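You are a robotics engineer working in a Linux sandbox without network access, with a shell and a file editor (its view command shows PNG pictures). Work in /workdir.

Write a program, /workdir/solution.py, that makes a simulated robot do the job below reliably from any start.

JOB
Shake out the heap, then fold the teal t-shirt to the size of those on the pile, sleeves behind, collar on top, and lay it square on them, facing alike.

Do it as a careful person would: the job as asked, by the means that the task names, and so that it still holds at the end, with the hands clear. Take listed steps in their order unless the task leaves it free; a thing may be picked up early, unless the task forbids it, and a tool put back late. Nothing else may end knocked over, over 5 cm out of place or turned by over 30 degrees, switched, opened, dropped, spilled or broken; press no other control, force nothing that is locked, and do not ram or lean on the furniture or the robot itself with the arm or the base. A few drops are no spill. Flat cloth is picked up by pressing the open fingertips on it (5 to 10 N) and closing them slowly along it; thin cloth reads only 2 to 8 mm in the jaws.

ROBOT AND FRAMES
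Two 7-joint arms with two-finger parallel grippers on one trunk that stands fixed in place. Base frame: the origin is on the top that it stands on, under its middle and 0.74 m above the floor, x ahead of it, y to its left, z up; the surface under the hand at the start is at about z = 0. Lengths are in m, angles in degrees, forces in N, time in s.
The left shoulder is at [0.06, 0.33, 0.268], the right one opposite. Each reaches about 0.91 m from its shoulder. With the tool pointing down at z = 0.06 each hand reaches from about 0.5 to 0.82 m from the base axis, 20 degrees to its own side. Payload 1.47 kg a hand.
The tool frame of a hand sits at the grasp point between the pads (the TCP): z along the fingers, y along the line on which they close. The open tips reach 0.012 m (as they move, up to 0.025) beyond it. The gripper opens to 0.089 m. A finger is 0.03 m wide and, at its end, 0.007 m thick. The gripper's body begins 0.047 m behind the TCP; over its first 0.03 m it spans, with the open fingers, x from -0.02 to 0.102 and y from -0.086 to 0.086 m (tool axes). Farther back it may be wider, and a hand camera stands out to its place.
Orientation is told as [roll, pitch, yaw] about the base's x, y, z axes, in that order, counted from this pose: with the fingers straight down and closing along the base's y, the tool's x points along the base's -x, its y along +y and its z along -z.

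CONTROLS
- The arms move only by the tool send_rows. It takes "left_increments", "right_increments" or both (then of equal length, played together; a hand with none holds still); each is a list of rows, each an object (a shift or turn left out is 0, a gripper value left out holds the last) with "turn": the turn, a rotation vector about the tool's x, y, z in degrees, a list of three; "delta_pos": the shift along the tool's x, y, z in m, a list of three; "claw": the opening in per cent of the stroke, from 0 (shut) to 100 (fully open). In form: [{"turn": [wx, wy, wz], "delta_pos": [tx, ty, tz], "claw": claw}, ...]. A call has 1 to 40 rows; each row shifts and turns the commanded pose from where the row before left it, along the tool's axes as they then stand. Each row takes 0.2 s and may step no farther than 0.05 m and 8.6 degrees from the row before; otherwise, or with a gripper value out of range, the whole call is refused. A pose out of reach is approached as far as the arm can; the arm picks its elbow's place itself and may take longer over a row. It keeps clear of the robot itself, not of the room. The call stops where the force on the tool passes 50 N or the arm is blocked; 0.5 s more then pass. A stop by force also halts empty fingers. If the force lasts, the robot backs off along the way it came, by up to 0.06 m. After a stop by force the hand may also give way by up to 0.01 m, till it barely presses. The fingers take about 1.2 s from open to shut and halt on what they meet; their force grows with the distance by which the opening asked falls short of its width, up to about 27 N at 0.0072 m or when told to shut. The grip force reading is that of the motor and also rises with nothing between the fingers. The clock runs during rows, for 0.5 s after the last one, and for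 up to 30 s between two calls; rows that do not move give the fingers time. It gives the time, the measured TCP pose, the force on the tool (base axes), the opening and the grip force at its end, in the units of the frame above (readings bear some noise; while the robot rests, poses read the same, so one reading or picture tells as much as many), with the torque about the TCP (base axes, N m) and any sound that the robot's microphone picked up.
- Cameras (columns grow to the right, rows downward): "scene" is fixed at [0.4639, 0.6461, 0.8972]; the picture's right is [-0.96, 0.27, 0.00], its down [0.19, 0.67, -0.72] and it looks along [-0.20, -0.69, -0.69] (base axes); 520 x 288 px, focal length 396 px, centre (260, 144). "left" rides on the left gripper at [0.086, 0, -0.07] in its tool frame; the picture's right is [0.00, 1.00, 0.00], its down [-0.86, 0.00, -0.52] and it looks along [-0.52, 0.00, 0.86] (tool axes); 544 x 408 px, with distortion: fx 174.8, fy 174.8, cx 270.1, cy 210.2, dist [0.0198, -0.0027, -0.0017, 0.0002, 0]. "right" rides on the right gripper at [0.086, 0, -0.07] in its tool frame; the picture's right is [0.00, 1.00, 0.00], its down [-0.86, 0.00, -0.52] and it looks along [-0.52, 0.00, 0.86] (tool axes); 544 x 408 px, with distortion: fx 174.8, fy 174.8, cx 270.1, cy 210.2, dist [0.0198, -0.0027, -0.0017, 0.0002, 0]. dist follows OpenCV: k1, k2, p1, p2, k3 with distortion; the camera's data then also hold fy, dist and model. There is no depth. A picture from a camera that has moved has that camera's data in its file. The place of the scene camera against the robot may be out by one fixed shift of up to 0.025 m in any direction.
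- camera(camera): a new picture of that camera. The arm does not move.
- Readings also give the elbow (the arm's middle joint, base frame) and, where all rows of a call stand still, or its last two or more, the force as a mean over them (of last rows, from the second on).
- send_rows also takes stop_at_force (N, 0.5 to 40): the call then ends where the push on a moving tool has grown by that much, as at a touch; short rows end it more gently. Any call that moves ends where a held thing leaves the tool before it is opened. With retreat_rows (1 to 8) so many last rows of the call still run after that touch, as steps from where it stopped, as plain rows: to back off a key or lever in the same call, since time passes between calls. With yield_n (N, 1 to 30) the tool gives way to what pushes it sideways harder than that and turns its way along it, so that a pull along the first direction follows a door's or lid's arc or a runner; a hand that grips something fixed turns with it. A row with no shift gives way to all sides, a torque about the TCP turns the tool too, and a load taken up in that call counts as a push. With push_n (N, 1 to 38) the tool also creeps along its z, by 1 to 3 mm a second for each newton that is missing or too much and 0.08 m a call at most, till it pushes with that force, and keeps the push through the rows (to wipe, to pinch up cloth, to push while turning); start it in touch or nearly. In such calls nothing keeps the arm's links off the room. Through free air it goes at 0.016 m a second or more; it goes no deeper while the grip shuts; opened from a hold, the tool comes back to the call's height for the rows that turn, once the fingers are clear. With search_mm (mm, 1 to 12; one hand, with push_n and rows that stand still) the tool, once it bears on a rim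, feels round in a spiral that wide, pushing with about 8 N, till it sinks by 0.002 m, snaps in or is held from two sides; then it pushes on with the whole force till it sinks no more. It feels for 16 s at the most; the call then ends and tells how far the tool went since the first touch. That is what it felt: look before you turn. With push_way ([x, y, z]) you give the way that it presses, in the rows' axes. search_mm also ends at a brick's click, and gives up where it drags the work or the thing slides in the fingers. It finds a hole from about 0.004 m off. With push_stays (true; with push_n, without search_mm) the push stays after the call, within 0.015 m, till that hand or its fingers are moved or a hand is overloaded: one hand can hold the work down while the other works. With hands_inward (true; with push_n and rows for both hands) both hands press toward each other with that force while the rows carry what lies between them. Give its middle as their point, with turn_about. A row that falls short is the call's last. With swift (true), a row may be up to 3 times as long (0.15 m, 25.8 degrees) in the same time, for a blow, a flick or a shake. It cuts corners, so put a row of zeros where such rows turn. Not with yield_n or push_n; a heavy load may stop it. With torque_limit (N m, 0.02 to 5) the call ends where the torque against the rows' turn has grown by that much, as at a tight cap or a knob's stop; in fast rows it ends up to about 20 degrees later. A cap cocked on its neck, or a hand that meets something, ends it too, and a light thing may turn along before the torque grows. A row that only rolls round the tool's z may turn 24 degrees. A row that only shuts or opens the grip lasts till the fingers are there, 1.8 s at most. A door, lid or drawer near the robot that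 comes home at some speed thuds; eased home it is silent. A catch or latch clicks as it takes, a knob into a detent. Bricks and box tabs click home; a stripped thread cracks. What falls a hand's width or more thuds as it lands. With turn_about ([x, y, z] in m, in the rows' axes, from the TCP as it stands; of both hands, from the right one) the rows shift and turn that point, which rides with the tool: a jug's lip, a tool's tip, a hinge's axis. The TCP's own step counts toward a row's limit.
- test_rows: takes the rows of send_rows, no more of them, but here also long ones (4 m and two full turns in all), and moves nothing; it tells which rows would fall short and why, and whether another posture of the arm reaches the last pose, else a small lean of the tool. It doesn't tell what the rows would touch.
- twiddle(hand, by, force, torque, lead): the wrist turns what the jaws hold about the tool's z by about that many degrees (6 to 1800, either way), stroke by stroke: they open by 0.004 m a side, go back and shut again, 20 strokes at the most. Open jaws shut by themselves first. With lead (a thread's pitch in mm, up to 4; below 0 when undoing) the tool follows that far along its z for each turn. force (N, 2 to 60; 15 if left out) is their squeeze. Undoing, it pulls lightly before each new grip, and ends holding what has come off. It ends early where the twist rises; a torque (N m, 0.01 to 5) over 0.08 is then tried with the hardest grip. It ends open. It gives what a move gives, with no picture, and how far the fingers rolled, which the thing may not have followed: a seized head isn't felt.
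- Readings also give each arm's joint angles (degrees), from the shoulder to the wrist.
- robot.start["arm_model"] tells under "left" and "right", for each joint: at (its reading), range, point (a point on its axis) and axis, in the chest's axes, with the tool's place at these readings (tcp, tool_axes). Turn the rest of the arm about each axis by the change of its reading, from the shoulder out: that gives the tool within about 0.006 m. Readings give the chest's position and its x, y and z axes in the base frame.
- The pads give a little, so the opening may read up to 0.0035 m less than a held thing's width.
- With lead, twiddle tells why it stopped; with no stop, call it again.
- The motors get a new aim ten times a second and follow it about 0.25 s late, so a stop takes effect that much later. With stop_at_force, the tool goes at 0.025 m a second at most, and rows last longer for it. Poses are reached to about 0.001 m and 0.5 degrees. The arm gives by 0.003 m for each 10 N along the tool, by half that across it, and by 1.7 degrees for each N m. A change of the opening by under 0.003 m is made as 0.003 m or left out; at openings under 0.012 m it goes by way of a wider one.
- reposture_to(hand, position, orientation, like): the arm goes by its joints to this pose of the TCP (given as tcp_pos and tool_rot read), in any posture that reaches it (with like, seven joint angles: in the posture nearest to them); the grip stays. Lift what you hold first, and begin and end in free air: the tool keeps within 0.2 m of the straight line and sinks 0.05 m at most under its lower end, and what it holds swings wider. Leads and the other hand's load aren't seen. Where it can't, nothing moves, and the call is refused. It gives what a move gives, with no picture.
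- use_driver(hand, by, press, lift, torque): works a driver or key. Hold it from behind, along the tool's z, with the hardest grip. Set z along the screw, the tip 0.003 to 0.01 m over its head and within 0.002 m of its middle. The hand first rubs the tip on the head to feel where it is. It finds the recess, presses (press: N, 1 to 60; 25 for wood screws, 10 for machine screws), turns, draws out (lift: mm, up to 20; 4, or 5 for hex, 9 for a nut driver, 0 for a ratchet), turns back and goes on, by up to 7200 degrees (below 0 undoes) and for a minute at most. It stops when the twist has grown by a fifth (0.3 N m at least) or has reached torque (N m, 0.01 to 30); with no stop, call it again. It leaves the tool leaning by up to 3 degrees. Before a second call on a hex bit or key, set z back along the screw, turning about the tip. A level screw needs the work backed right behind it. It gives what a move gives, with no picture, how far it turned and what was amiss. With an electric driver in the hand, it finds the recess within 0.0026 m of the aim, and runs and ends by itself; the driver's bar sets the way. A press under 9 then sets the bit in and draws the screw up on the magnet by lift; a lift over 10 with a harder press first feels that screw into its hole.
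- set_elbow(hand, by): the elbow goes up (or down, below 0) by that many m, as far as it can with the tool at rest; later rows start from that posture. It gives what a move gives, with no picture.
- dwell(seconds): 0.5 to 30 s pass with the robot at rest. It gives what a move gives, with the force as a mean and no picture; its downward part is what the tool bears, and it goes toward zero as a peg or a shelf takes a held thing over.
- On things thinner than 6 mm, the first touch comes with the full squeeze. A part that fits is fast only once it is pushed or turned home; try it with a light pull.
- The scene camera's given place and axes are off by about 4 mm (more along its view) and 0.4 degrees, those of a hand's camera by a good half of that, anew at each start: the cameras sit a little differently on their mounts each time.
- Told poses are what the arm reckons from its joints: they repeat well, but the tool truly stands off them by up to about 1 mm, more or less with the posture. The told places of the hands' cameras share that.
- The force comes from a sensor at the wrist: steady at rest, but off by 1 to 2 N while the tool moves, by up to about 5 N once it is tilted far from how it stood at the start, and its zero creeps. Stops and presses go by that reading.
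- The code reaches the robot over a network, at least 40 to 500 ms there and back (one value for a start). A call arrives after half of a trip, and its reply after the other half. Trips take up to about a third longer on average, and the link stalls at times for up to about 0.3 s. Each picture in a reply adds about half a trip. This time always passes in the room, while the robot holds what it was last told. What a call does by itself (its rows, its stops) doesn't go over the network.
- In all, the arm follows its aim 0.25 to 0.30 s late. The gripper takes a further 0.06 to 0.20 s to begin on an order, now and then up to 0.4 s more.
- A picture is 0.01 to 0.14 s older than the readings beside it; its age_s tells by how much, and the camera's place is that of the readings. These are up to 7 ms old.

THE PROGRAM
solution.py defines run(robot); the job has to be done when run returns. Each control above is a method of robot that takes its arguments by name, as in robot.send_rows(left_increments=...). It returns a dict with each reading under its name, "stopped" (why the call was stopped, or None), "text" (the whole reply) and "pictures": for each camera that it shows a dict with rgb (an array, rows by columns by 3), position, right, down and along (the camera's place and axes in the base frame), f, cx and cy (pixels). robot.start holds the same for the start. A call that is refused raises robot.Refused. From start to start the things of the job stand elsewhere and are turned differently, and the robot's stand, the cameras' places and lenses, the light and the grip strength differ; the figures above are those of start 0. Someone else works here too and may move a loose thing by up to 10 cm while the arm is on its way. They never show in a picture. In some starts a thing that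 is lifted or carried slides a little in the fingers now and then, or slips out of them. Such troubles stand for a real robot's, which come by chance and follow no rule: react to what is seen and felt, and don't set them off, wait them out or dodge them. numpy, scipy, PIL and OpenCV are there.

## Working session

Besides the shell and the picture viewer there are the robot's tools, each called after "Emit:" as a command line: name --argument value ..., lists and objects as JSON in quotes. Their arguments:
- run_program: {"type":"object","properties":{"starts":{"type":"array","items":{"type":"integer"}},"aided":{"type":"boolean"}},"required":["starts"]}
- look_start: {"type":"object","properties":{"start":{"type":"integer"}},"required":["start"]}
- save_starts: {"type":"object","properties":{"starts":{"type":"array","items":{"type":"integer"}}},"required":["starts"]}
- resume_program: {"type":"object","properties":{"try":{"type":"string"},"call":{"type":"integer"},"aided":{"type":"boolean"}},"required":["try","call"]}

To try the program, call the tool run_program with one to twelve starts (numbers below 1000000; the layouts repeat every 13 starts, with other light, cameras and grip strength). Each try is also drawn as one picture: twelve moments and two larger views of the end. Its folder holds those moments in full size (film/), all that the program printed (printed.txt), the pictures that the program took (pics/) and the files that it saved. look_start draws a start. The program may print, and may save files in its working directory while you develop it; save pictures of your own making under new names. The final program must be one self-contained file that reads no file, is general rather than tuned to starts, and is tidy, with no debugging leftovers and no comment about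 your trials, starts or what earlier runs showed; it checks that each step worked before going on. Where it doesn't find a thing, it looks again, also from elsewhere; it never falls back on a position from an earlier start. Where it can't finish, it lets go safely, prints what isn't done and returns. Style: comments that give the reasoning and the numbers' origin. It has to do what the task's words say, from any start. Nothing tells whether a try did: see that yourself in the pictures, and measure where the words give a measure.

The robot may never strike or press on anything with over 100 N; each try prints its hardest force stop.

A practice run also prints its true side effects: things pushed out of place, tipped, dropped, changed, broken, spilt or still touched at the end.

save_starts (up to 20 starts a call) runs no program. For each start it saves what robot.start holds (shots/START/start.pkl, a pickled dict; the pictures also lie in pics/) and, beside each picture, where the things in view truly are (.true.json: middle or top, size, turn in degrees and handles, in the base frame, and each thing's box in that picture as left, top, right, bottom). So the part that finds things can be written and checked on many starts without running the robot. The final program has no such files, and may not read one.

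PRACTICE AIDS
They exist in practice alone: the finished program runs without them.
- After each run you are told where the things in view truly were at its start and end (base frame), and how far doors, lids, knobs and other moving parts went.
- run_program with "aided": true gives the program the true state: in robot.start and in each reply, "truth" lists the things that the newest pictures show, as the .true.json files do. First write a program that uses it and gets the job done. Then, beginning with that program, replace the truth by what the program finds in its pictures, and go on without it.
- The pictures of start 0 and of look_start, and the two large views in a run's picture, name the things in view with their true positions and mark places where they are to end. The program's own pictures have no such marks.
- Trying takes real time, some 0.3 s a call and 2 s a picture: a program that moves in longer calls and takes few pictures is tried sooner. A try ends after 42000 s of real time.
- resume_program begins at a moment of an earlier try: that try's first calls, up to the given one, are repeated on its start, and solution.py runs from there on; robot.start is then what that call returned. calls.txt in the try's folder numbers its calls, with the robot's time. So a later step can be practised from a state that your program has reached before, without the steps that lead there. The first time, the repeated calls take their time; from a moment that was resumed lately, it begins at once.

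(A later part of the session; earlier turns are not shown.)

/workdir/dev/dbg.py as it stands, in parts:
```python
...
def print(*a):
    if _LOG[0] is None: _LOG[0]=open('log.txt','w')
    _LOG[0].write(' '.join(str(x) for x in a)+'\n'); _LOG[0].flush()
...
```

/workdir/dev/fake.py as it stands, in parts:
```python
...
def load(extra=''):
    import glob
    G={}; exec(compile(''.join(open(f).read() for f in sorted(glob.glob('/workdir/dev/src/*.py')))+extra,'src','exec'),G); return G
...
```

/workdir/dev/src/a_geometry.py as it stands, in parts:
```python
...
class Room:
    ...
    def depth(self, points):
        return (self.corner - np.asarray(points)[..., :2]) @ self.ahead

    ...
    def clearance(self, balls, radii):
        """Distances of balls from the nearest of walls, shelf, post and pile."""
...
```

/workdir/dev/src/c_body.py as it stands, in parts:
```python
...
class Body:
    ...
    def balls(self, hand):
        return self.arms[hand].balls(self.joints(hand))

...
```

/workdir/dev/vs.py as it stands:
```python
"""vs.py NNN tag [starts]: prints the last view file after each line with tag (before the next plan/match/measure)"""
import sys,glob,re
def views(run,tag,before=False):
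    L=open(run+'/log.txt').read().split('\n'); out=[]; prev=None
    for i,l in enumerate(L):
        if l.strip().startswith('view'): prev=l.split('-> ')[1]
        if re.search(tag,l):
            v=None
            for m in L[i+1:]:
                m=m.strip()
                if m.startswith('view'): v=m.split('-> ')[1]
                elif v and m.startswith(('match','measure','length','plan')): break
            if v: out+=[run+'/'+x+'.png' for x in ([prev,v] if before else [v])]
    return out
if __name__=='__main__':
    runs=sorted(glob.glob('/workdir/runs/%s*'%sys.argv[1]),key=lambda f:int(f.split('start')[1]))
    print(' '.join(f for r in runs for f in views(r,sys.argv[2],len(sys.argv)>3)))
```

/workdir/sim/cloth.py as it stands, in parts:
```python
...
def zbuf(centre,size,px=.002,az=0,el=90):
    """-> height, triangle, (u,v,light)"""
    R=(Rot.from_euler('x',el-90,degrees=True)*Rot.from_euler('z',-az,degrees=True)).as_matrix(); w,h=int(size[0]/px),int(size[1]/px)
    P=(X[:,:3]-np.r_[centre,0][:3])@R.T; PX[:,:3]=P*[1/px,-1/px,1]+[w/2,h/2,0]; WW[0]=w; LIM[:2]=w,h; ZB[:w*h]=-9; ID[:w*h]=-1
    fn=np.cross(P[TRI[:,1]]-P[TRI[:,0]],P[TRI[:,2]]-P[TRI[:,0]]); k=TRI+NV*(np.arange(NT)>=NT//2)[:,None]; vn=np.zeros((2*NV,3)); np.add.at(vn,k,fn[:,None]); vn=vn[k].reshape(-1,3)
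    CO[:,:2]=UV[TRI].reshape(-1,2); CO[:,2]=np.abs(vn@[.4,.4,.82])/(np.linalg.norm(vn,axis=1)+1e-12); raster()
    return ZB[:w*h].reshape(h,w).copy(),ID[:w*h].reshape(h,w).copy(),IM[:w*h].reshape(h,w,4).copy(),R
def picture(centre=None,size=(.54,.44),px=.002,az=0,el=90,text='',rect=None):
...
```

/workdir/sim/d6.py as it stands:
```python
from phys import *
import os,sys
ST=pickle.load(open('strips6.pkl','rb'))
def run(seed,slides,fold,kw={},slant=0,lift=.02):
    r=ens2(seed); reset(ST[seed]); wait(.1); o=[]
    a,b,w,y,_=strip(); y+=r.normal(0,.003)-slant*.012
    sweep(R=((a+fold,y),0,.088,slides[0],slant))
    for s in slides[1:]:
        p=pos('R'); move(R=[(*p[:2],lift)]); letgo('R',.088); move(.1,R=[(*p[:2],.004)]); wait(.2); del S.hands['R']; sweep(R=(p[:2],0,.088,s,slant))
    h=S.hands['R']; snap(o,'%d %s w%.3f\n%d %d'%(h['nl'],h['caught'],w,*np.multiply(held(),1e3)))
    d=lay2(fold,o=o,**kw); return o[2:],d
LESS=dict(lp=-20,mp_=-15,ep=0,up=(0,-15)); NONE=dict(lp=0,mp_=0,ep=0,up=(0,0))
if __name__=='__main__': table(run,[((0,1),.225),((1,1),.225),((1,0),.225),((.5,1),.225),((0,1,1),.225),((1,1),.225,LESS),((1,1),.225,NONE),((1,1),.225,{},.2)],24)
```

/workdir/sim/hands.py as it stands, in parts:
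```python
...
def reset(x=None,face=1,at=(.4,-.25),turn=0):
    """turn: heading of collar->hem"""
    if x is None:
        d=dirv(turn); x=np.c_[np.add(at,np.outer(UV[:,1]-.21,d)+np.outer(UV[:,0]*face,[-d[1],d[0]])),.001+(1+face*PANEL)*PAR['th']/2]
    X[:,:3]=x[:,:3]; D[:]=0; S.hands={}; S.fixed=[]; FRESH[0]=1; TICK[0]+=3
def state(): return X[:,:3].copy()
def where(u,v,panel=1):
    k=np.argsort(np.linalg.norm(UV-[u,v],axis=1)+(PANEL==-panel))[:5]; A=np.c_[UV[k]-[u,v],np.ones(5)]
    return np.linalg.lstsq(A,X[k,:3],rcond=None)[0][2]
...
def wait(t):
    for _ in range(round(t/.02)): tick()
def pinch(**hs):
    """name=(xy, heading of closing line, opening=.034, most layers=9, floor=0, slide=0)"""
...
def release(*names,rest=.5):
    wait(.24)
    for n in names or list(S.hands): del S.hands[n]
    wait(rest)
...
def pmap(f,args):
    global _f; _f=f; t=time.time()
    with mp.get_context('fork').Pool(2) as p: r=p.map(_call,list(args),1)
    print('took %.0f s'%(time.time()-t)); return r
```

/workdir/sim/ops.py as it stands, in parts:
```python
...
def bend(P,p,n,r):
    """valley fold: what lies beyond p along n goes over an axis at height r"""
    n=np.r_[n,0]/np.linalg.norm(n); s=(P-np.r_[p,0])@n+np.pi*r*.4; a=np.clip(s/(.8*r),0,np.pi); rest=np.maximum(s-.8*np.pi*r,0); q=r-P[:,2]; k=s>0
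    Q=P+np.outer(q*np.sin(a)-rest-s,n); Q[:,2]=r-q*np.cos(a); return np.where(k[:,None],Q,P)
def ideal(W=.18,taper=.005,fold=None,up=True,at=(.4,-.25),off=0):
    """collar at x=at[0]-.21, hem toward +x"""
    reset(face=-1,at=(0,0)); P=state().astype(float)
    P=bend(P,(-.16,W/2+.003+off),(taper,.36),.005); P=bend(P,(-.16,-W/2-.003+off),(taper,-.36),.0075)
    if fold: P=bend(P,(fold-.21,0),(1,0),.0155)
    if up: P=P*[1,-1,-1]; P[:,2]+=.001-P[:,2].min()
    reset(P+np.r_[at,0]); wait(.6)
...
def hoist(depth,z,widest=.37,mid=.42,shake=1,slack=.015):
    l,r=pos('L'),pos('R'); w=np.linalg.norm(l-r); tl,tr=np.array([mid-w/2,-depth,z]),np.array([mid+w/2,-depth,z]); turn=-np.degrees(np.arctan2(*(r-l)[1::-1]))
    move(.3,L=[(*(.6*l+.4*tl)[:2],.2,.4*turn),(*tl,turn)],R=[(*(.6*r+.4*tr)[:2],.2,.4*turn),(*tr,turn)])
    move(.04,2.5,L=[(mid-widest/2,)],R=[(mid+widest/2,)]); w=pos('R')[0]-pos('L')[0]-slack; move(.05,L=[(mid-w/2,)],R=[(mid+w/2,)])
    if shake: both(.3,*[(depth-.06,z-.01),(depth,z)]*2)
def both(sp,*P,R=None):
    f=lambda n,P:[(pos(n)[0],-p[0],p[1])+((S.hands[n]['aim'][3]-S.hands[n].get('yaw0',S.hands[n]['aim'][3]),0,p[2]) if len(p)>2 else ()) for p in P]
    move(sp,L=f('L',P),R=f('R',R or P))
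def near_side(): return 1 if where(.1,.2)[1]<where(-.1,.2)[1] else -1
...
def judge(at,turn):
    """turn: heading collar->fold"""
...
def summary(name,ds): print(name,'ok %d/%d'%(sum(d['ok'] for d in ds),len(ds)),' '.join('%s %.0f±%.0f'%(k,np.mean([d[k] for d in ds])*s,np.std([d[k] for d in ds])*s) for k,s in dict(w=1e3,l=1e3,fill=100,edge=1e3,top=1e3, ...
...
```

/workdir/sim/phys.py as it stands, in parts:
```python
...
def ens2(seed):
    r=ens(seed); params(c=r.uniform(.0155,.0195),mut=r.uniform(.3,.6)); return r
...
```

View /workdir/dev/m.png

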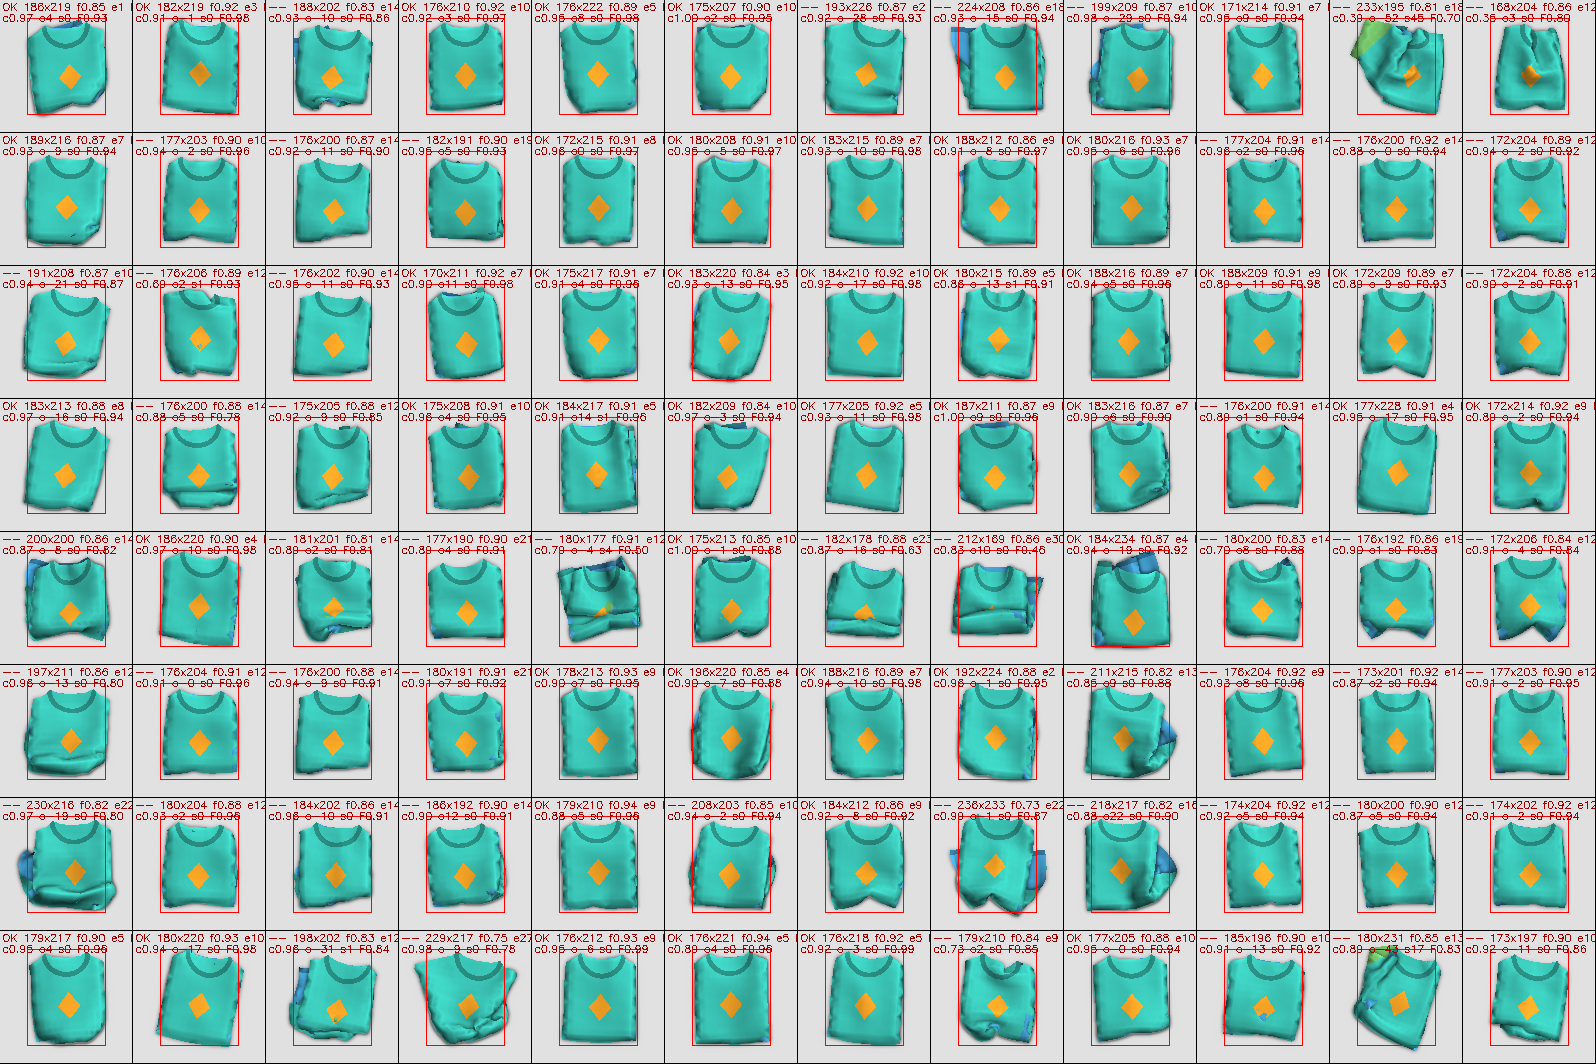

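```bash
cd /workdir; cd runs/014_start37; grep -n -A22 'gathered' log.txt | head -44 | cut -c1-230; grep -n -B3 -A14 -m1 REFUSED ../014_start31/log.txt | cut -c1-200;  grep -n -B2 -A3 'bad pile' ../014_start31/log.txt | cut -c1-200
```

```text
174:    gathered gap=6.700 -> v13_gathered
175-[144] t=242.1 real=4157 repost | L (0.256 0.384 0.427) F[-0.2, -0.7, 0.0] g40.0
176-[145] t=243.1 real=4202 repost | L (0.349 0.375 0.401) F[-0.2, -0.7, 0.0] g40.0
177-[146] t=245.5 real=4295 repost | L (0.471 0.457 0.300) F[-0.5, -0.7, 0.0] g40.0
178-    hang guess=0.171 seen=0.174 | h (0.236 0.181 0.002) (0.319 0.201 0.005) (0.250 0.473 0.001) (0.294 0.441 0.005) n (0.289 0.537 0.007) open 0.37 top 0.041 -> v14_hang
179-    leans leans=['right', -264, [-30, 0], [-15, -8], [0, 0], [-15, 0], [-15, 0], [-45, 0], [-45, 0], [-45, -8], [-45, 0]]
180-[148] t=250.7 real=4525 repost | L (0.419 0.366 0.631) F[-0.4, -0.8, 0.2] g40.0
181-[149] t=253.0 real=4642 repost | L (0.302 0.272 0.470) F[-0.2, -0.5, 0.0] g40.4
182-[150] t=255.1 real=4736 repost | L (0.157 0.302 0.579) F[-1.0, -0.7, 0.6] g40.0 STOP stopped (left hand): the force on the tool passed its limit at 65 N (the readings are from after the stop); th
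183-    FAILED why=stopped (left hand): the force on the tool passed its limit at 65 N (the readings are from after the stop); the commanded pose is now the measured one
184-[151] t=256.3 real=4771 | R (0.287 0.367 0.031) F[-0.1, 1.1, 3.2] g24.8
185-[152] t=257.7 real=4792 | R (0.287 0.369 0.175) F[-0.2, 0.2, 0.7] g24.8
186-[153] t=258.9 real=4794 | R (0.287 0.369 0.175) F[-0.3, 0.1, 0.3] g40.0
187-[154] t=260.6 real=4799 repost | L (0.153 0.267 0.579) F[-0.4, -0.9, -0.3] g40.0 STOP stopped (left hand): the force on the tool passed its limit at 67 N (the readings are from after the stop); th
188-    FAILED why=stopped (left hand): the force on the tool passed its limit at 67 N (the readings are from after the stop); the commanded pose is now the measured one
189-[155] t=262.5 real=4803 repost | L (0.150 0.239 0.585) F[0.0, -0.5, 0.1] g40.0 STOP stopped (left hand): the force on the tool passed its limit at 78 N (the readings are from after the stop); th
190-    FAILED why=stopped (left hand): the force on the tool passed its limit at 78 N (the readings are from after the stop); the commanded pose is now the measured one
191-[156] t=264.2 real=4808 repost | L (0.149 0.212 0.585) F[3.4, 4.3, -1.3] g40.0 STOP stopped (left hand): the force on the tool passed its limit at 84 N (the readings are from after the stop); th
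192-    FAILED why=stopped (left hand): the force on the tool passed its limit at 84 N (the readings are from after the stop); the commanded pose is now the measured one
193-[157] t=265.9 real=4812 repost | L (0.152 0.208 0.588) F[-0.2, -0.6, 0.1] g40.0 STOP stopped (left hand): the force on the tool passed its limit at 60 N (the readings are from after the stop); th
194-    FAILED why=stopped (left hand): the force on the tool passed its limit at 60 N (the readings are from after the stop); the commanded pose is now the measured one
195-[158] t=267.6 real=4816 repost | L (0.155 0.203 0.593) F[-0.3, 0.1, 1.6] g40.0 STOP stopped (left hand): the force on the tool passed its limit at 84 N (the readings are from after the stop); th
196-    FAILED why=stopped (left hand): the force on the tool passed its limit at 84 N (the readings are from after the stop); the commanded pose is now the measured one
--
347:    gathered gap=8.400 -> v24_gathered
348-    leans leans=['right', -264, [-42, -27], [-55, -37], [14, -24], [14, -16], [-43, -19], [-42, -27], [-42, -27], [-42, -27], [-28, -25]]
349-[273] t=487.8 real=7829 | R (0.161 0.354 0.218) F[-3.7, -1.3, -0.3] g7.9
350-    lifted  | h (0.115 0.380 0.007) (0.193 0.387 0.046) (0.117 0.402 0.076) (0.146 0.404 0.058) n (0.135 0.439 0.035) open 0.12 top 0.229 -> v25_lifted
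351-[277] t=496.7 real=8080 | R (0.134 0.786 0.275) F[1.5, 1.9, 0.3] g6.7
352-[278] t=500.5 real=8207 | R (0.257 0.906 0.273) F[0.2, 2.9, 0.3] g6.7
353-END time limit
172-    collar dark=0.076
173-    measure width=0.164 length=0.432 uneven=0.005 collar=[0.002 0.018]
174-    plan what=a look at the pile margin=0.029 cost=3.566 cpu 20
175:REFUSED reposture_to it found no way there; nothing moved
176-[145] t=305.9 real=4464 repost | R (0.380 0.775 0.173) F[0.3, 0.0, -1.1] g40.5
177-REFUSED reposture_to it found no way there; nothing moved
178-[146] t=308.1 real=4468 repost | R (0.466 0.885 0.243) F[0.2, 0.1, -1.2] g40.5
179-REFUSED reposture_to it found no way there; nothing moved
180-[147] t=311.2 real=4476 | R (0.499 0.980 0.334) F[0.4, 0.3, -0.9] g40.5
181-REFUSED reposture_to it found no way there; nothing moved
182-REFUSED reposture_to it found no way there; nothing moved
183-REFUSED reposture_to it found no way there; nothing moved
184-[148] t=313.7 real=4482 | R (0.501 0.990 0.322) F[0.5, 0.2, -1.0] g40.5
185-REFUSED reposture_to it found no way there; nothing moved
186-[149] t=315.9 real=4486 | R (0.504 1.001 0.308) F[0.1, 0.1, -0.9] g40.5
187-REFUSED reposture_to it found no way there; nothing moved
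188-REFUSED reposture_to it found no way there; nothing moved
189-[150] t=318.4 real=4492 | R (0.504 1.011 0.294) F[0.2, 0.1, -0.8] g40.5
192-[152] t=323.1 real=4503 repost | R (0.259 0.943 0.223) F[0.0, 0.3, -0.8] g40.5
193-[154] t=325.4 real=4509 | R (0.326 0.868 0.222) F[0.1, -0.1, -1.0] g40.5
194:    bad pile whole=False top=0.039 w=0.189 l=0.225 a=0.038 | h (0.171 0.682 0.006) (0.102 0.668 0.002) (0.197 0.349 0.001) (0.129 0.353 0.005) n (0.157 0.253 0.002) open 0.49 top 0.034 -> v14_bad_
195-    no pile why=the pile was not seen whole
196-[156] t=327.7 real=4515 repost | L (0.251 0.325 0.281) F[-0.2, 0.4, 0.1] g39.4
197-[157] t=330.4 real=4520 repost | R (0.188 0.850 0.299) F[0.4, -0.3, -1.3] g40.5
```

```bash
cd /workdir/dev; python3 big.py -c 5 -p .0015 -s '(.44,.56)' $(python3 -c "
from vs import views
print(*views('/workdir/runs/014_start27','spread lay')[:5],*views('/workdir/runs/014_start29','spread lay')[:5],*views('/workdir/runs/014_start34','spread lay')[:5],*views('/workdir/runs/014_start26','spread lay')[:5])")
```

```text
(no output)
```

View /workdir/dev/m.png

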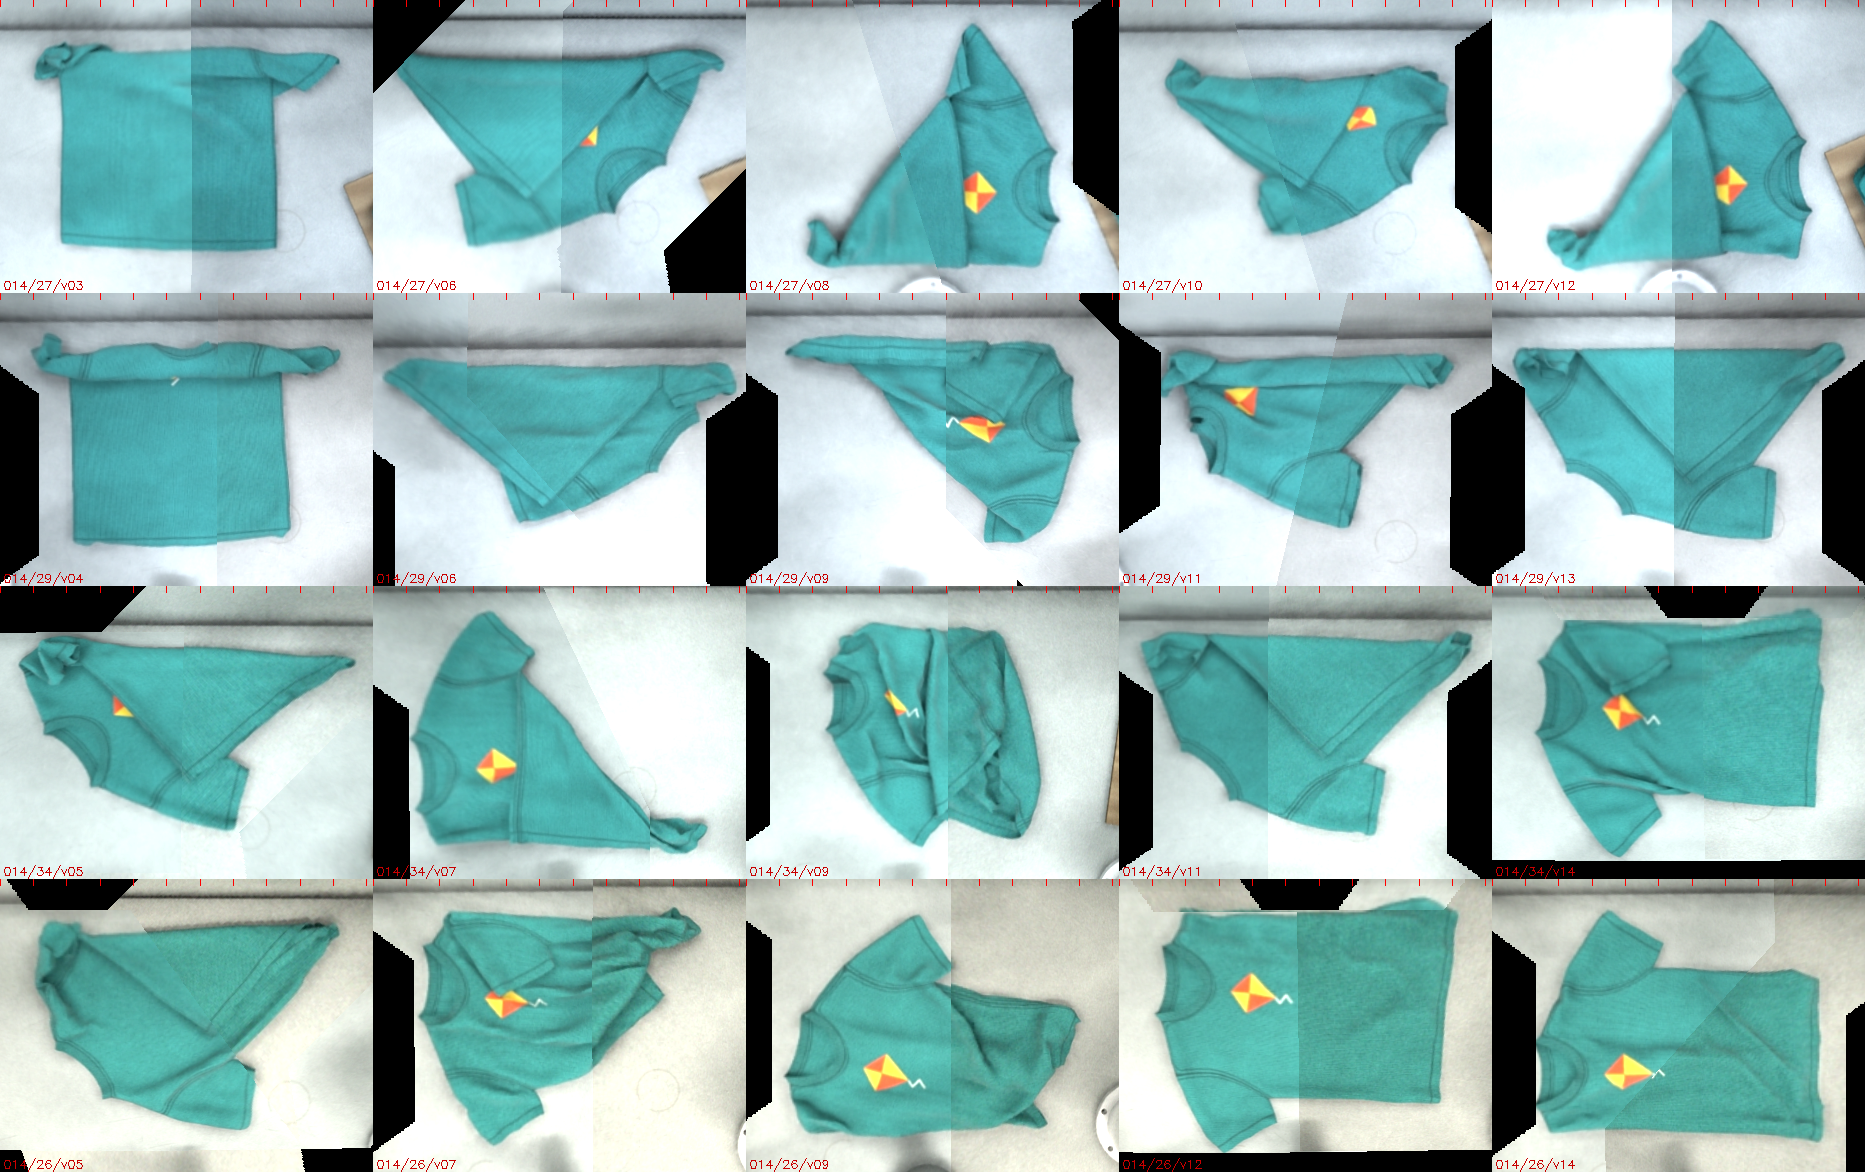

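```bash
cd /workdir/dev; cat fake.py | head -70; python3 - <<'E'
import fake,pickle,numpy as np
G=fake.load(); np.set_printoptions(precision=3,suppress=True,linewidth=200)
S={}
for l in open('../runs/014_start37/state.txt'):
    d=eval(l,{'array':np.array,'np':np}); S[d['n']]=d
D=pickle.load(open('../runs/014_start37/v14_hang.pkl','rb')); room=G['Room'](D['corner'],D['angle'])
st=pickle.load(open('../shots/11/start.pkl','rb')); arm=G['Arm'](st['arm_model']['left'],np.array(st['chest position']))
prev=None
for n in [143,144,145,146,148,149,150,154,155,156,157,158,159,160,161,162,163,164,165]:
    if n not in S: continue
    d=S[n]; q=np.radians(d['left_joint angles']); b=arm.balls(q); c=room.clearance(b,arm.RADII); k=c[1:].argmin()+1
    line=''
    if 'like' in d['kw'] and d['kw']['hand']=='left':
        L=np.radians(d['kw']['like']); cc=room.clearance(arm.balls(np.linspace(prev,L,30)),arm.RADII)[:,1:]; line='like %s line %.3f ball %d at %d'%(np.degrees(L).round(),cc.min(),cc.min(0).argmin()+1,cc.min(1).argmin())
    print(n,np.degrees(q).round(),'c %.3f ball %d d%.2f z%.2f'%(c[k],k,room.depth(b[k]),b[k,2]),line,'STOP'*bool(d['stopped'])); prev=q
E
```

```text
"""kinematic stand-in for the robot (no cloth)"""
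import pickle,sys,numpy as np
sys.path.insert(0,'/workdir/dev')
class Fake:
    class Refused(Exception): pass
    def __init__(s,i,G):
        s.G=G; s.start=pickle.load(open(f'/workdir/shots/{i}/start.pkl','rb')); s.state={k:v for k,v in s.start.items() if k not in('pictures',)}
        s.arms={h:G['Arm'](s.start['arm_model'][h],np.array(s.start['chest position'])) for h in G['HANDS']}
        s.q={h:s.arms[h].at.copy() for h in s.arms}; s.clock=0; s.render=None
    def send_rows(s,**kw):
        Rot=s.G['Rotation']; n=0
        for h in s.arms:
            rows=kw.get(h+'_increments')
            if not rows: continue
            if 'stop_at_force' in kw: rows=rows[:4]
            n=len(rows); assert n<=40
            p,R,_,_=s.arms[h].forward(s.q[h][None]); R=R[0]; p=p[0]-.025*R[:,2]; P=[]; k=3 if kw.get('swift') else 1
            for r in rows:
                assert np.linalg.norm(r['delta_pos'])<=0.05*k+1e-9,r; assert np.linalg.norm(r['turn'])<=8.6*k,r
                p=p+R@r['delta_pos']; R=R@Rot.from_rotvec(r['turn'],degrees=True).as_matrix(); P.append(s.G['pose_from'](p+.025*R[:,2],R))
                if 'claw' in r: s.state[h+'_finger_gap']=max(0.004,r['claw']*0.00089)
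            q,_=s.arms[h].follow(s.q[h],np.array(P+P[-1:])[None]); s.q[h]=q[0,-1]; s.read(h)
        s.clock+=0.2*n+0.6; s.state['clock']=round(s.clock,1)
        return {**s.state,'pictures':{}}
    def read(s,h):
            Rot=s.G['Rotation']
            p,R,_,_=s.arms[h].forward(s.q[h][None])
            s.state[h+'_tcp_pos']=(p[0]-.025*R[0][:,2]).round(4).tolist(); s.state[h+'_tool_rot']=Rot.from_matrix(R[0]@s.G['TOOL_DOWN']).as_euler('xyz',degrees=True).round(2).tolist(); s.state[h+'_joint angles']=np.degrees(s.q[h]).round(1).tolist()
    def reposture_to(s,hand,position,orientation,like):
        s.clock+=.7+np.abs(np.degrees(s.q[hand])-like).max()/50; s.q[hand]=np.radians(like); s.read(hand); s.state['clock']=round(s.clock,1); s.reposts=getattr(s,'reposts',0)+1
        return {**s.state,'pictures':{}}
    def camera(s,camera):
        p=dict(s.start['pictures'][camera])
        if camera!='scene':
            t,R,_,_=s.arms[camera].forward(s.q[camera][None]); t,R=t[0],R[0]
            p.update(position=t+R@[0.086,0,-0.095],right=R@[0,1,0],down=R@[-0.856,0,-0.517],along=R@[-0.517,0,0.856])
        if s.render: p['rgb']=s.render(p)
        return {'pictures':{camera:p},'stopped':None}
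def load(extra=''):
    import glob
    G={}; exec(compile(''.join(open(f).read() for f in sorted(glob.glob('/workdir/dev/src/*.py')))+extra,'src','exec'),G); return G
def painter(G,polys):
    import cv2
    def render(p):
        im=np.full(p['rgb'].shape,150,np.uint8)
        for poly in polys():
            poly=np.asarray(poly); dense=np.concatenate([np.linspace(poly[i-1],poly[i],12) for i in range(len(poly))])
            u,v,_=G['project'](p,np.column_stack([dense,np.full(len(dense),.003)]))
            cv2.fillPoly(im,[np.clip(np.stack([u,v],1),-3000,3000).astype(np.int32)],(35,125,115))
        return im
    return renderTraceback (most recent call last):
  File "<stdin>", line 14, in <module>
    delta = np.subtract(stop, start, dtype=type(dt))
TypeError: unsupported operand type(s) for -: 'float' and 'NoneType'
```

```bash
cd /workdir/dev; cat > t26.py <<'E'
import fake,pickle,numpy as np
G=fake.load(); np.set_printoptions(precision=3,suppress=True,linewidth=200)
S={}
for l in open('../runs/014_start37/state.txt'):
    d=eval(l,{'array':np.array,'np':np}); S[d['n']]=d
D=pickle.load(open('../runs/014_start37/v14_hang.pkl','rb')); room=G['Room'](D['corner'],D['angle'])
st=pickle.load(open('../shots/11/start.pkl','rb')); arm=G['Arm'](st['arm_model']['left'],np.array(st['chest position']))
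prev=np.zeros(7)
for n in range(140,167):
    if n not in S or n in(151,152,153): continue
    d=S[n]; q=np.radians(d['left_joint angles']); b=arm.balls(q); c=room.clearance(b,arm.RADII); k=c[1:].argmin()+1
    line=''
    if 'like' in d['kw'] and d['kw']['hand']=='left':
        L=np.radians(d['kw']['like']); cc=room.clearance(arm.balls(np.linspace(prev,L,30)),arm.RADII)[:,1:]; line='like %s line %.3f ball %d at %d'%(np.degrees(L).round().astype(int),cc.min(),cc.min(0).argmin()+1,cc.min(1).argmin())
    print(n,np.degrees(q).round().astype(int),'c %.3f ball %d d%.2f z%.2f'%(c[k],k,room.depth(b[k]),b[k,2]),line,'STOP'*bool(d['stopped'])); prev=q
print(S[150]['stopped'])
E
python3 t26.py
```

```text
140 [  0 -20   0 145   0  55 -32] c 0.036 ball 22 d0.06 z0.26  
144 [ 48 -53  20 155  10  16 -38] c 0.086 ball 17 d0.34 z0.52 like [ 47 -54  21 155  13  16 -39] line 0.029 ball 22 at 4 
145 [ 62 -68  21 165  12  21 -39] c 0.103 ball 20 d0.40 z0.40 like [ 62 -68  21 164  13  21 -39] line 0.086 ball 17 at 0 
146 [ 99 -13   0 119   0  74  43] c 0.015 ball 24 d0.50 z0.39 like [ 99 -13   0 119   0  74  43] line 0.015 ball 24 at 29 
148 [  12  -46   23   87 -138  -70  140] c 0.089 ball 21 d0.42 z0.67 like [114 -51   1 120 -50  68  26] line 0.013 ball 16 at 12 
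149 [   8  -64   18  129 -144  -52  126] c 0.070 ball 22 d0.36 z0.57 like [ 87 -74   1 153 -50  60  23] line -0.000 ball 26 at 24 
150 [ 23 -50  12 138 -91   0  78] c -0.040 ball 22 d0.24 z0.66 like [ 15 -20   0 145   0  55  22] line -0.052 ball 22 at 11 STOP
154 [ 20 -55  14 141 -90   5  74] c -0.033 ball 22 d0.24 z0.65 like [-60 -40   0 158   0  62  39] line -0.040 ball 22 at 0 STOP
155 [ 14 -59  17 142 -90  10  71] c -0.030 ball 22 d0.24 z0.65 like [-60 -40   0 158   0  62  37] line -0.033 ball 22 at 0 STOP
156 [  9 -62  19 144 -94  11  76] c -0.024 ball 22 d0.24 z0.64 like [-60 -40   0 158   0  62  36] line -0.030 ball 22 at 0 STOP
157 [  9 -63  21 144 -89  15  74] c -0.029 ball 22 d0.24 z0.65 like [-60 -40   0 158   0  62  38] line -0.024 ball 22 at 1 STOP
158 [  2 -67  25 144 -90  14  80] c -0.028 ball 22 d0.24 z0.64 like [-60 -40   0 158   0  62  37] line -0.029 ball 22 at 0 STOP
159 [  1 -68  25 145 -87  17  78] c -0.029 ball 22 d0.24 z0.65 like [-60 -40   0 158   0  62  40] line -0.029 ball 22 at 1 STOP
160 [ -1 -70  25 147 -87  18  80] c -0.030 ball 22 d0.24 z0.65 like [-60 -40   0 158   0  62  39] line -0.030 ball 22 at 1 STOP
161 [ -4 -72  25 148 -84  19  80] c -0.031 ball 22 d0.24 z0.65 like [-60 -40   0 158   0  62  40] line -0.030 ball 22 at 0 STOP
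162 [ -8 -75  24 150 -83  20  84] c -0.030 ball 22 d0.24 z0.65 like [-60 -40   0 158   0  62  40] line -0.031 ball 22 at 0 STOP
163 [-12 -76  23 152 -81  20  86] c -0.028 ball 22 d0.24 z0.64 like [-90 -40   0 158   0  62  42] line -0.030 ball 22 at 0 STOP
164 [-89 -40  -1 158  -1  62  44] c 0.130 ball 6 d0.52 z0.53 like [-90 -40   0 158   0  62  43] line -0.028 ball 22 at 0 
165 [-88 -40  -1 158  -1  62  44] c 0.129 ball 6 d0.52 z0.53  
166 [ 52 -28   0 131   0  76 132] c 0.031 ball 11 d0.31 z0.57 like [ 53 -28   0 131   0  76 132] line 0.030 ball 11 at 29 
stopped (left hand): the force on the tool passed its limit at 65 N (the readings are from after the stop); the commanded pose is now the measured one
```

```bash
cd /workdir/dev; cat > t27.py <<'E'
import fake,pickle,numpy as np,glob,sys
G=fake.load(); np.set_printoptions(precision=3,suppress=True,linewidth=200)
st=pickle.load(open('../shots/11/start.pkl','rb')); A={h:G['Arm'](st['arm_model'][h],np.array(st['chest position'])) for h in G['HANDS']}; R=G['Arm'].RADII
def gaps(h,q,qo):
    b=A[h].balls(q); post=np.minimum.reduce([G['from_segment'](b,a,c)-r-R for a,c,r in G['Room'].POST]).min()
    own=(G['from_segment'](b,[*A[h].base,0],[*A[h].base,.3])-.068-R)[...,13:].min()
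    return np.array([post,own,G['nearest'](b,A[G['OTHER'][h]].balls(qo)).min()])
al=[]
for run in [r for a in sys.argv[1:] for r in sorted(glob.glob('../runs/%s*'%a))]:
    prev=None
    for l in open(run+'/state.txt'):
        d=eval(l,{'array':np.array,'np':np})
        if 'like' in d['kw'] and prev:
            h=d['kw']['hand']; L=np.radians(d['kw']['like']); q=np.radians(d[h+'_joint angles']); p=np.radians(prev[h+'_joint angles']); qo=np.radians(d[G['OTHER'][h]+'_joint angles'])
            dev=np.linalg.norm(A[h].balls(L)-A[h].balls(q),axis=1).max(); g=gaps(h,np.linspace(p,L,20),qo)
            if not d['stopped']:
                al.append([dev,*g])
                if dev>.025 or abs(q-L)[6]>.5: print(run[8:],d['n'],h[0],'dev %.3f'%dev,np.degrees(L).round().astype(int),np.degrees(q).round().astype(int),g)
        prev=d
al=np.array(al); print(len(al),np.percentile(al[:,0],(50,90,99)),np.sort(al[al[:,0]<.025][:,1:],0)[[0,1,2,5,10,20]].T)
E
python3 t27.py 013 014; grep -c REFUSED ../runs/01[34]*/log.txt | grep -v ':0'; python3 - <<'E'
import numpy as np
for l in open('/workdir/runs/014_start31/state.txt'):
    d=eval(l,{'array':np.array,'np':np})
    if 141<=d['n']<=152: print(d['n'],d['kw'].get('hand'),np.round(d['kw'].get('like',0)),np.round(d['right_joint angles']),np.round(d['left_joint angles']))
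E
```

```text
013_start24 152 r dev 0.032 [-130  -65    0  153   12   99 -119] [-124  -65   -4  153   10   98 -114] [0.049 0.028 0.159]
014_start31 152 r dev 0.029 [-27 -80  40 155  40 102 -97] [-22 -77  39 156  38  98 -93] [0.055 0.025 0.253]
014_start31 194 r dev 0.029 [-26 -80  40 155  40 101 -97] [-22 -76  39 155  38  98 -93] [0.065 0.087 0.302]
014_start37 148 l dev 0.330 [114 -51   1 120 -50  68  26] [  12  -46   23   87 -138  -70  140] [0.013 0.284 0.016]
014_start37 149 l dev 0.340 [ 87 -74   1 153 -50  60  23] [   8  -64   18  129 -144  -52  126] [0.054 0.131 0.14 ]
1270 [0.002 0.006 0.018] [[-0.008  0.     0.011  0.018  0.024  0.03 ]
 [ 0.017  0.028  0.032  0.037  0.04   0.062]
 [ 0.003  0.004  0.005  0.008  0.009  0.013]]
../runs/014_start31/log.txt:10
141 left [ -9. -33.   0. 142.   6.  58. -24.] [ 76.   6.  -5. 122. -35.  59.  14.] [ -9. -33.  -0. 142.   6.  58. -23.]
142 right [ 82.  34. -40.  66.  21.  87.  58.] [ 80.  33. -37.  66.  19.  87.  59.] [ -9. -33.  -0. 142.   6.  58. -23.]
145 right [ 50.  27.   3. 109.  31. 110.  -1.] [ 49.  27.   4. 109.  31. 110.  -1.] [ -9. -33.  -0. 142.   6.  58. -23.]
146 right [ 34.  24.  24. 131.  37. 122. -32.] [ 33.  25.  25. 131.  36. 122. -31.] [ -9. -33.  -0. 142.   6.  58. -23.]
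147 None 0 [ 27.  19.  36. 152.  42. 136. -65.] [ -9. -33.  -0. 142.   6.  58. -23.]
148 None 0 [ 27.  19.  35. 153.  40. 134. -66.] [ -9. -33.  -0. 142.   6.  58. -23.]
149 None 0 [ 61.  15.   3. 153.  38. 137. -75.] [ -9. -33.  -0. 142.   6.  58. -23.]
150 None 0 [ 66.  16.  -1. 153.  35. 134. -76.] [ -9. -33.  -0. 142.   6.  58. -23.]
151 None 0 [ 71.  14.  -6. 154.  34. 132. -77.] [ -9. -33.  -0. 142.   6.  58. -23.]
152 right [-27. -80.  40. 155.  40. 102. -97.] [-22. -77.  39. 156.  38.  98. -93.] [ -9. -33.  -0. 142.   6.  58. -23.]
```

```bash
cd /workdir/dev; cat > t28.py <<'E'
import fake,pickle,numpy as np,glob,sys
G=fake.load(); np.set_printoptions(precision=3,suppress=True,linewidth=200)
st=pickle.load(open('../shots/11/start.pkl','rb')); A={h:G['Arm'](st['arm_model'][h],np.array(st['chest position'])) for h in G['HANDS']}; R=G['Arm'].RADII
def gaps(h,q):
    b=A[h].balls(np.radians(q)); d=np.linalg.norm(b[:4,None]-b[None,11:],axis=2)-R[:4,None]-R[11:]; k=np.unravel_index(d.argmin(),d.shape)
    return [d.min(),k[0],k[1]+11,(G['from_segment'](b,[*A[h].base,0],[*A[h].base,.3])-.068-R)[13:].min()]
for q in [[17,21,45,153,42,134,-62],[26,22,35,142,40,128,-47],[27,19,36,152,42,136,-65],[61,15,3,153,38,137,-75],[71,14,-6,154,34,132,-77]]: print(np.array(gaps('right',q)))
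al=[]
for run in sorted(glob.glob('../runs/01[134]*')):
    if 'start31' in run: continue
    for l in open(run+'/state.txt'):
        d=eval(l,{'array':np.array,'np':np}); al+=[gaps(h,d[h+'_joint angles'])+['like' in d['kw']] for h in A if d['kw'].get('hand')==h or h+'_increments' in d['kw']]
al=np.array(al); print(al[np.argsort(al[:,0])][:8]); al=al[al[:,4]>0]; print(al[np.argsort(al[:,0])][:5])
E
python3 t28.py; python3 big.py -c 2 -p .001 -s '(.4,.5)' -z .04 ../runs/014_start31/v14_bad_pile.pkl
```

```text
[ 0.009  1.    24.     0.053]
[ 0.059  1.    20.     0.099]
[ 0.017  1.    24.     0.055]
[ 0.026  1.    20.     0.039]
[ 0.021  1.    26.     0.025]
[[ 0.014  1.    26.     0.029  0.   ]
 [ 0.027  1.    26.     0.031  0.   ]
 [ 0.029  1.    26.     0.037  0.   ]
 [ 0.03   1.    26.     0.037  0.   ]
 [ 0.032  0.    26.     0.01   0.   ]
 [ 0.037  1.    22.     0.055  0.   ]
 [ 0.038  1.    22.     0.056  0.   ]
 [ 0.039  1.    13.     0.04   1.   ]]
[[ 0.039  1.    13.     0.04   1.   ]
 [ 0.044  0.    24.     0.017  1.   ]
 [ 0.046  0.    26.     0.026  1.   ]
 [ 0.047  1.    24.     0.037  1.   ]
 [ 0.049  0.    21.     0.028  1.   ]]
```

```bash
cd /workdir/sim; cat > d7.py <<'E'
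from phys import *
import os,sys
def mk(seed):
    # face-up or face-down shirt, hem flap folded on top along the line from the hem corner to the other armpit
    r=ens2(seed); reset(face=1,at=(0,0)); P=state().astype(float)
    a=np.array([.42-.21,-.152]); b=np.array([r.uniform(.125,.16)-.21,.165]); n=np.array([(b-a)[1],-(b-a)[0]])
    P=bend(P,a,n,.005); reset(P+[.42,-.26,0]); wait(.6); return state()
if not os.path.exists('flaps.pkl'): pickle.dump(pmap(mk,range(12)),open('flaps.pkl','wb'))
ST=pickle.load(open('flaps.pkl','rb'))
def run(seed,x,tuck):
    r=ens2(seed); reset(ST[seed]); wait(.1); o=[]; s=near_side()
    o.append(picture(size=(.5,.5),px=.0036))
    y=np.interp(x,[.066,.136,.195],[.013,.042,.072])+.024
    hem=where(s*.135,.40); d=where(s*.1,.41)-where(-s*.1,.41); turn=(-90-np.degrees(np.arctan2(-d[1],-d[0]))+180)%360-180; turn=-(turn-np.sign(turn)*0)*0
    pinch(L=(where(s*x,y),90),R=(hem,90))
    hang=.235+x; st=.08+min(hang,.33); hoist(st,hang+.035,.37); both(.05,(st,hang+.012)); wait(.5)
    both(.16,(st-.07,hang-.05),(.16,.1),(.08,.015)); release()
    o.append(picture(size=(.5,.5),px=.0036)); z,t,m,R=zbuf((.42,-.26),(.8,.8),.004); return o,(t>=0).sum()*16e-6
C=[(.11,0),(.135,0),(.16,0),(.19,0)]
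R=pmap(run,[(s,*c) for c in C for s in range(12)])
rows=[np.hstack([r[0][0] for r in R[:12]])]+[np.hstack([r[0][1] for r in R[12*i:12*i+12]]) for i in range(len(C))]; cv2.imwrite('/workdir/dev/m.png',np.vstack(rows)[...,::-1])
for i,c in enumerate(C): print(c,np.round([r[1] for r in R[12*i:12*i+12]],3))
E
timeout 575 python3 d7.py
```

```text
took 2 s
took 67 s
(0.11, 0) [0.098 0.105 0.1   0.102 0.106 0.107 0.104 0.103 0.104 0.101 0.1   0.113]
(0.135, 0) [0.104 0.103 0.113 0.095 0.1   0.114 0.105 0.095 0.098 0.098 0.105 0.112]
(0.16, 0) [0.097 0.111 0.093 0.097 0.099 0.104 0.102 0.083 0.09  0.101 0.095 0.096]
(0.19, 0) [0.092 0.096 0.1   0.091 0.102 0.103 0.108 0.089 0.097 0.102 0.106 0.1  ]
```

View /workdir/dev/m.png

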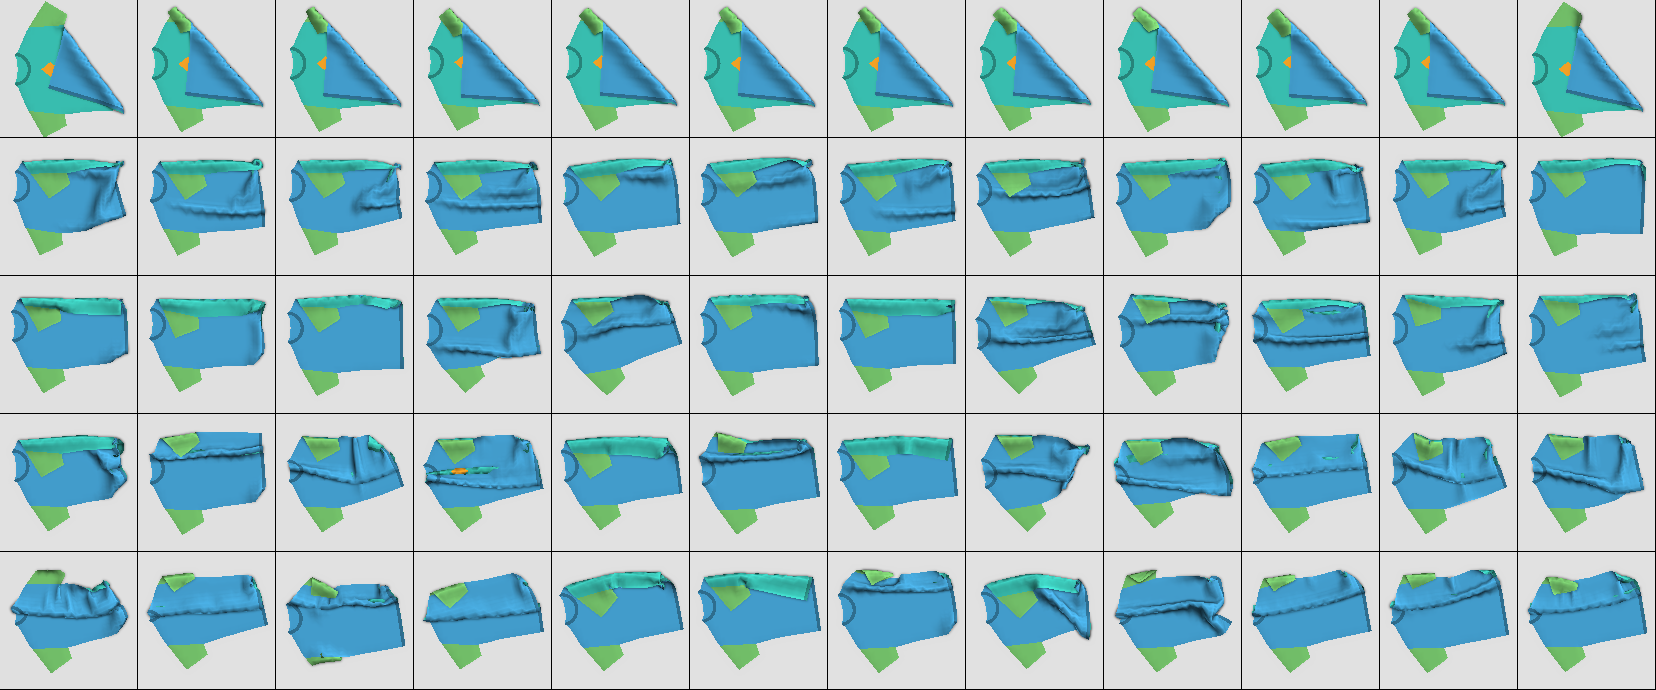

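```bash
cd /workdir/dev; mkdir -p old/c11; cp src/* old/c11/; for s in 26 28 29 30 31 32 33 34 35 36 37; do echo $s $(grep -o "'narrower': [0-9.]*" ../runs/014_start$s/log.txt) $(grep -h 'crease strays' ../runs/014_start$s/log.txt | sed -n '$p' | cut -c24-) $(grep -h measure ../runs/014_start$s/log.txt | tail -1| cut -c12-); done
cd ../sim; cat > d8.py <<'E'
from phys import *
def run(seed):
    r=ens2(seed); ideal(.178,.005,.225); wait(.5); at=(X[:,:2].min(0)+X[:,:2].max(0))/2; return judge(at,0)
summary('ideal',pmap(run,range(8)))
E
python3 d8.py
```

```text
26 'narrower': 0.01 neck=0.077 kite=0.083 tip=0.244 width=0.166 length=0.430 uneven=0.010 collar=[0.01 0.012]
28 'narrower': 0.01 neck=0.086 kite=0.079 tip=0.203 width=0.164 length=0.424 uneven=0.010 collar=[0.004 0.01 ]
29 'narrower': 0.016 neck=0.070 kite=0.075 tip=0.224 width=0.150 length=0.435 uneven=0.005 collar=[-0.006 0.01 ]
30 'narrower': 0.01 neck=0.082 kite=0.081 tip=0.224 width=0.170 length=0.426 uneven=0.005 collar=[-0.002 0.002]
31 'narrower': 0.01 neck=0.077 kite=0.082 tip=0.219 width=0.164 length=0.432 uneven=0.005 collar=[0.002 0.018]
32 'narrower': 0.01 neck=0.091 kite=0.096 tip=0.235 width=0.166 length=0.427 uneven=0.004 collar=[ 0.002 -0.006]
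33 'narrower': 0.01 neck=0.086 kite=0.089 tip=0.230 width=0.162 length=0.430 uneven=0.009 collar=[-0.006 0.006]
34 'narrower': 0.016 neck=0.082 kite=0.082 tip=0.264 width=0.162 length=0.434 uneven=0.004 collar=[-0.002 0.014]
35 'narrower': 0.01 neck=0.082 kite=0.087 tip=0.221 width=0.166 length=0.440 uneven=0.006 collar=[0.006 0.014]
36 'narrower': 0.016 neck=0.085 kite=0.085 tip=0.225 width=0.162 length=0.421 uneven=0.003 collar=[-0.006 0.006]
37 'narrower': 0.016 neck=0.072 kite=0.090 tip=0.216 width=0.158 length=0.423 uneven=0.009 collar=[0.008 0.01 ]
took 2 s
ideal ok 8/8 w 180±0 l 219±1 fill 95±0 edge 6±1 top 26±2 col 98±1 off 0±0 slv 0±0 face 98±1 cx 1±0 cy 0±1
```

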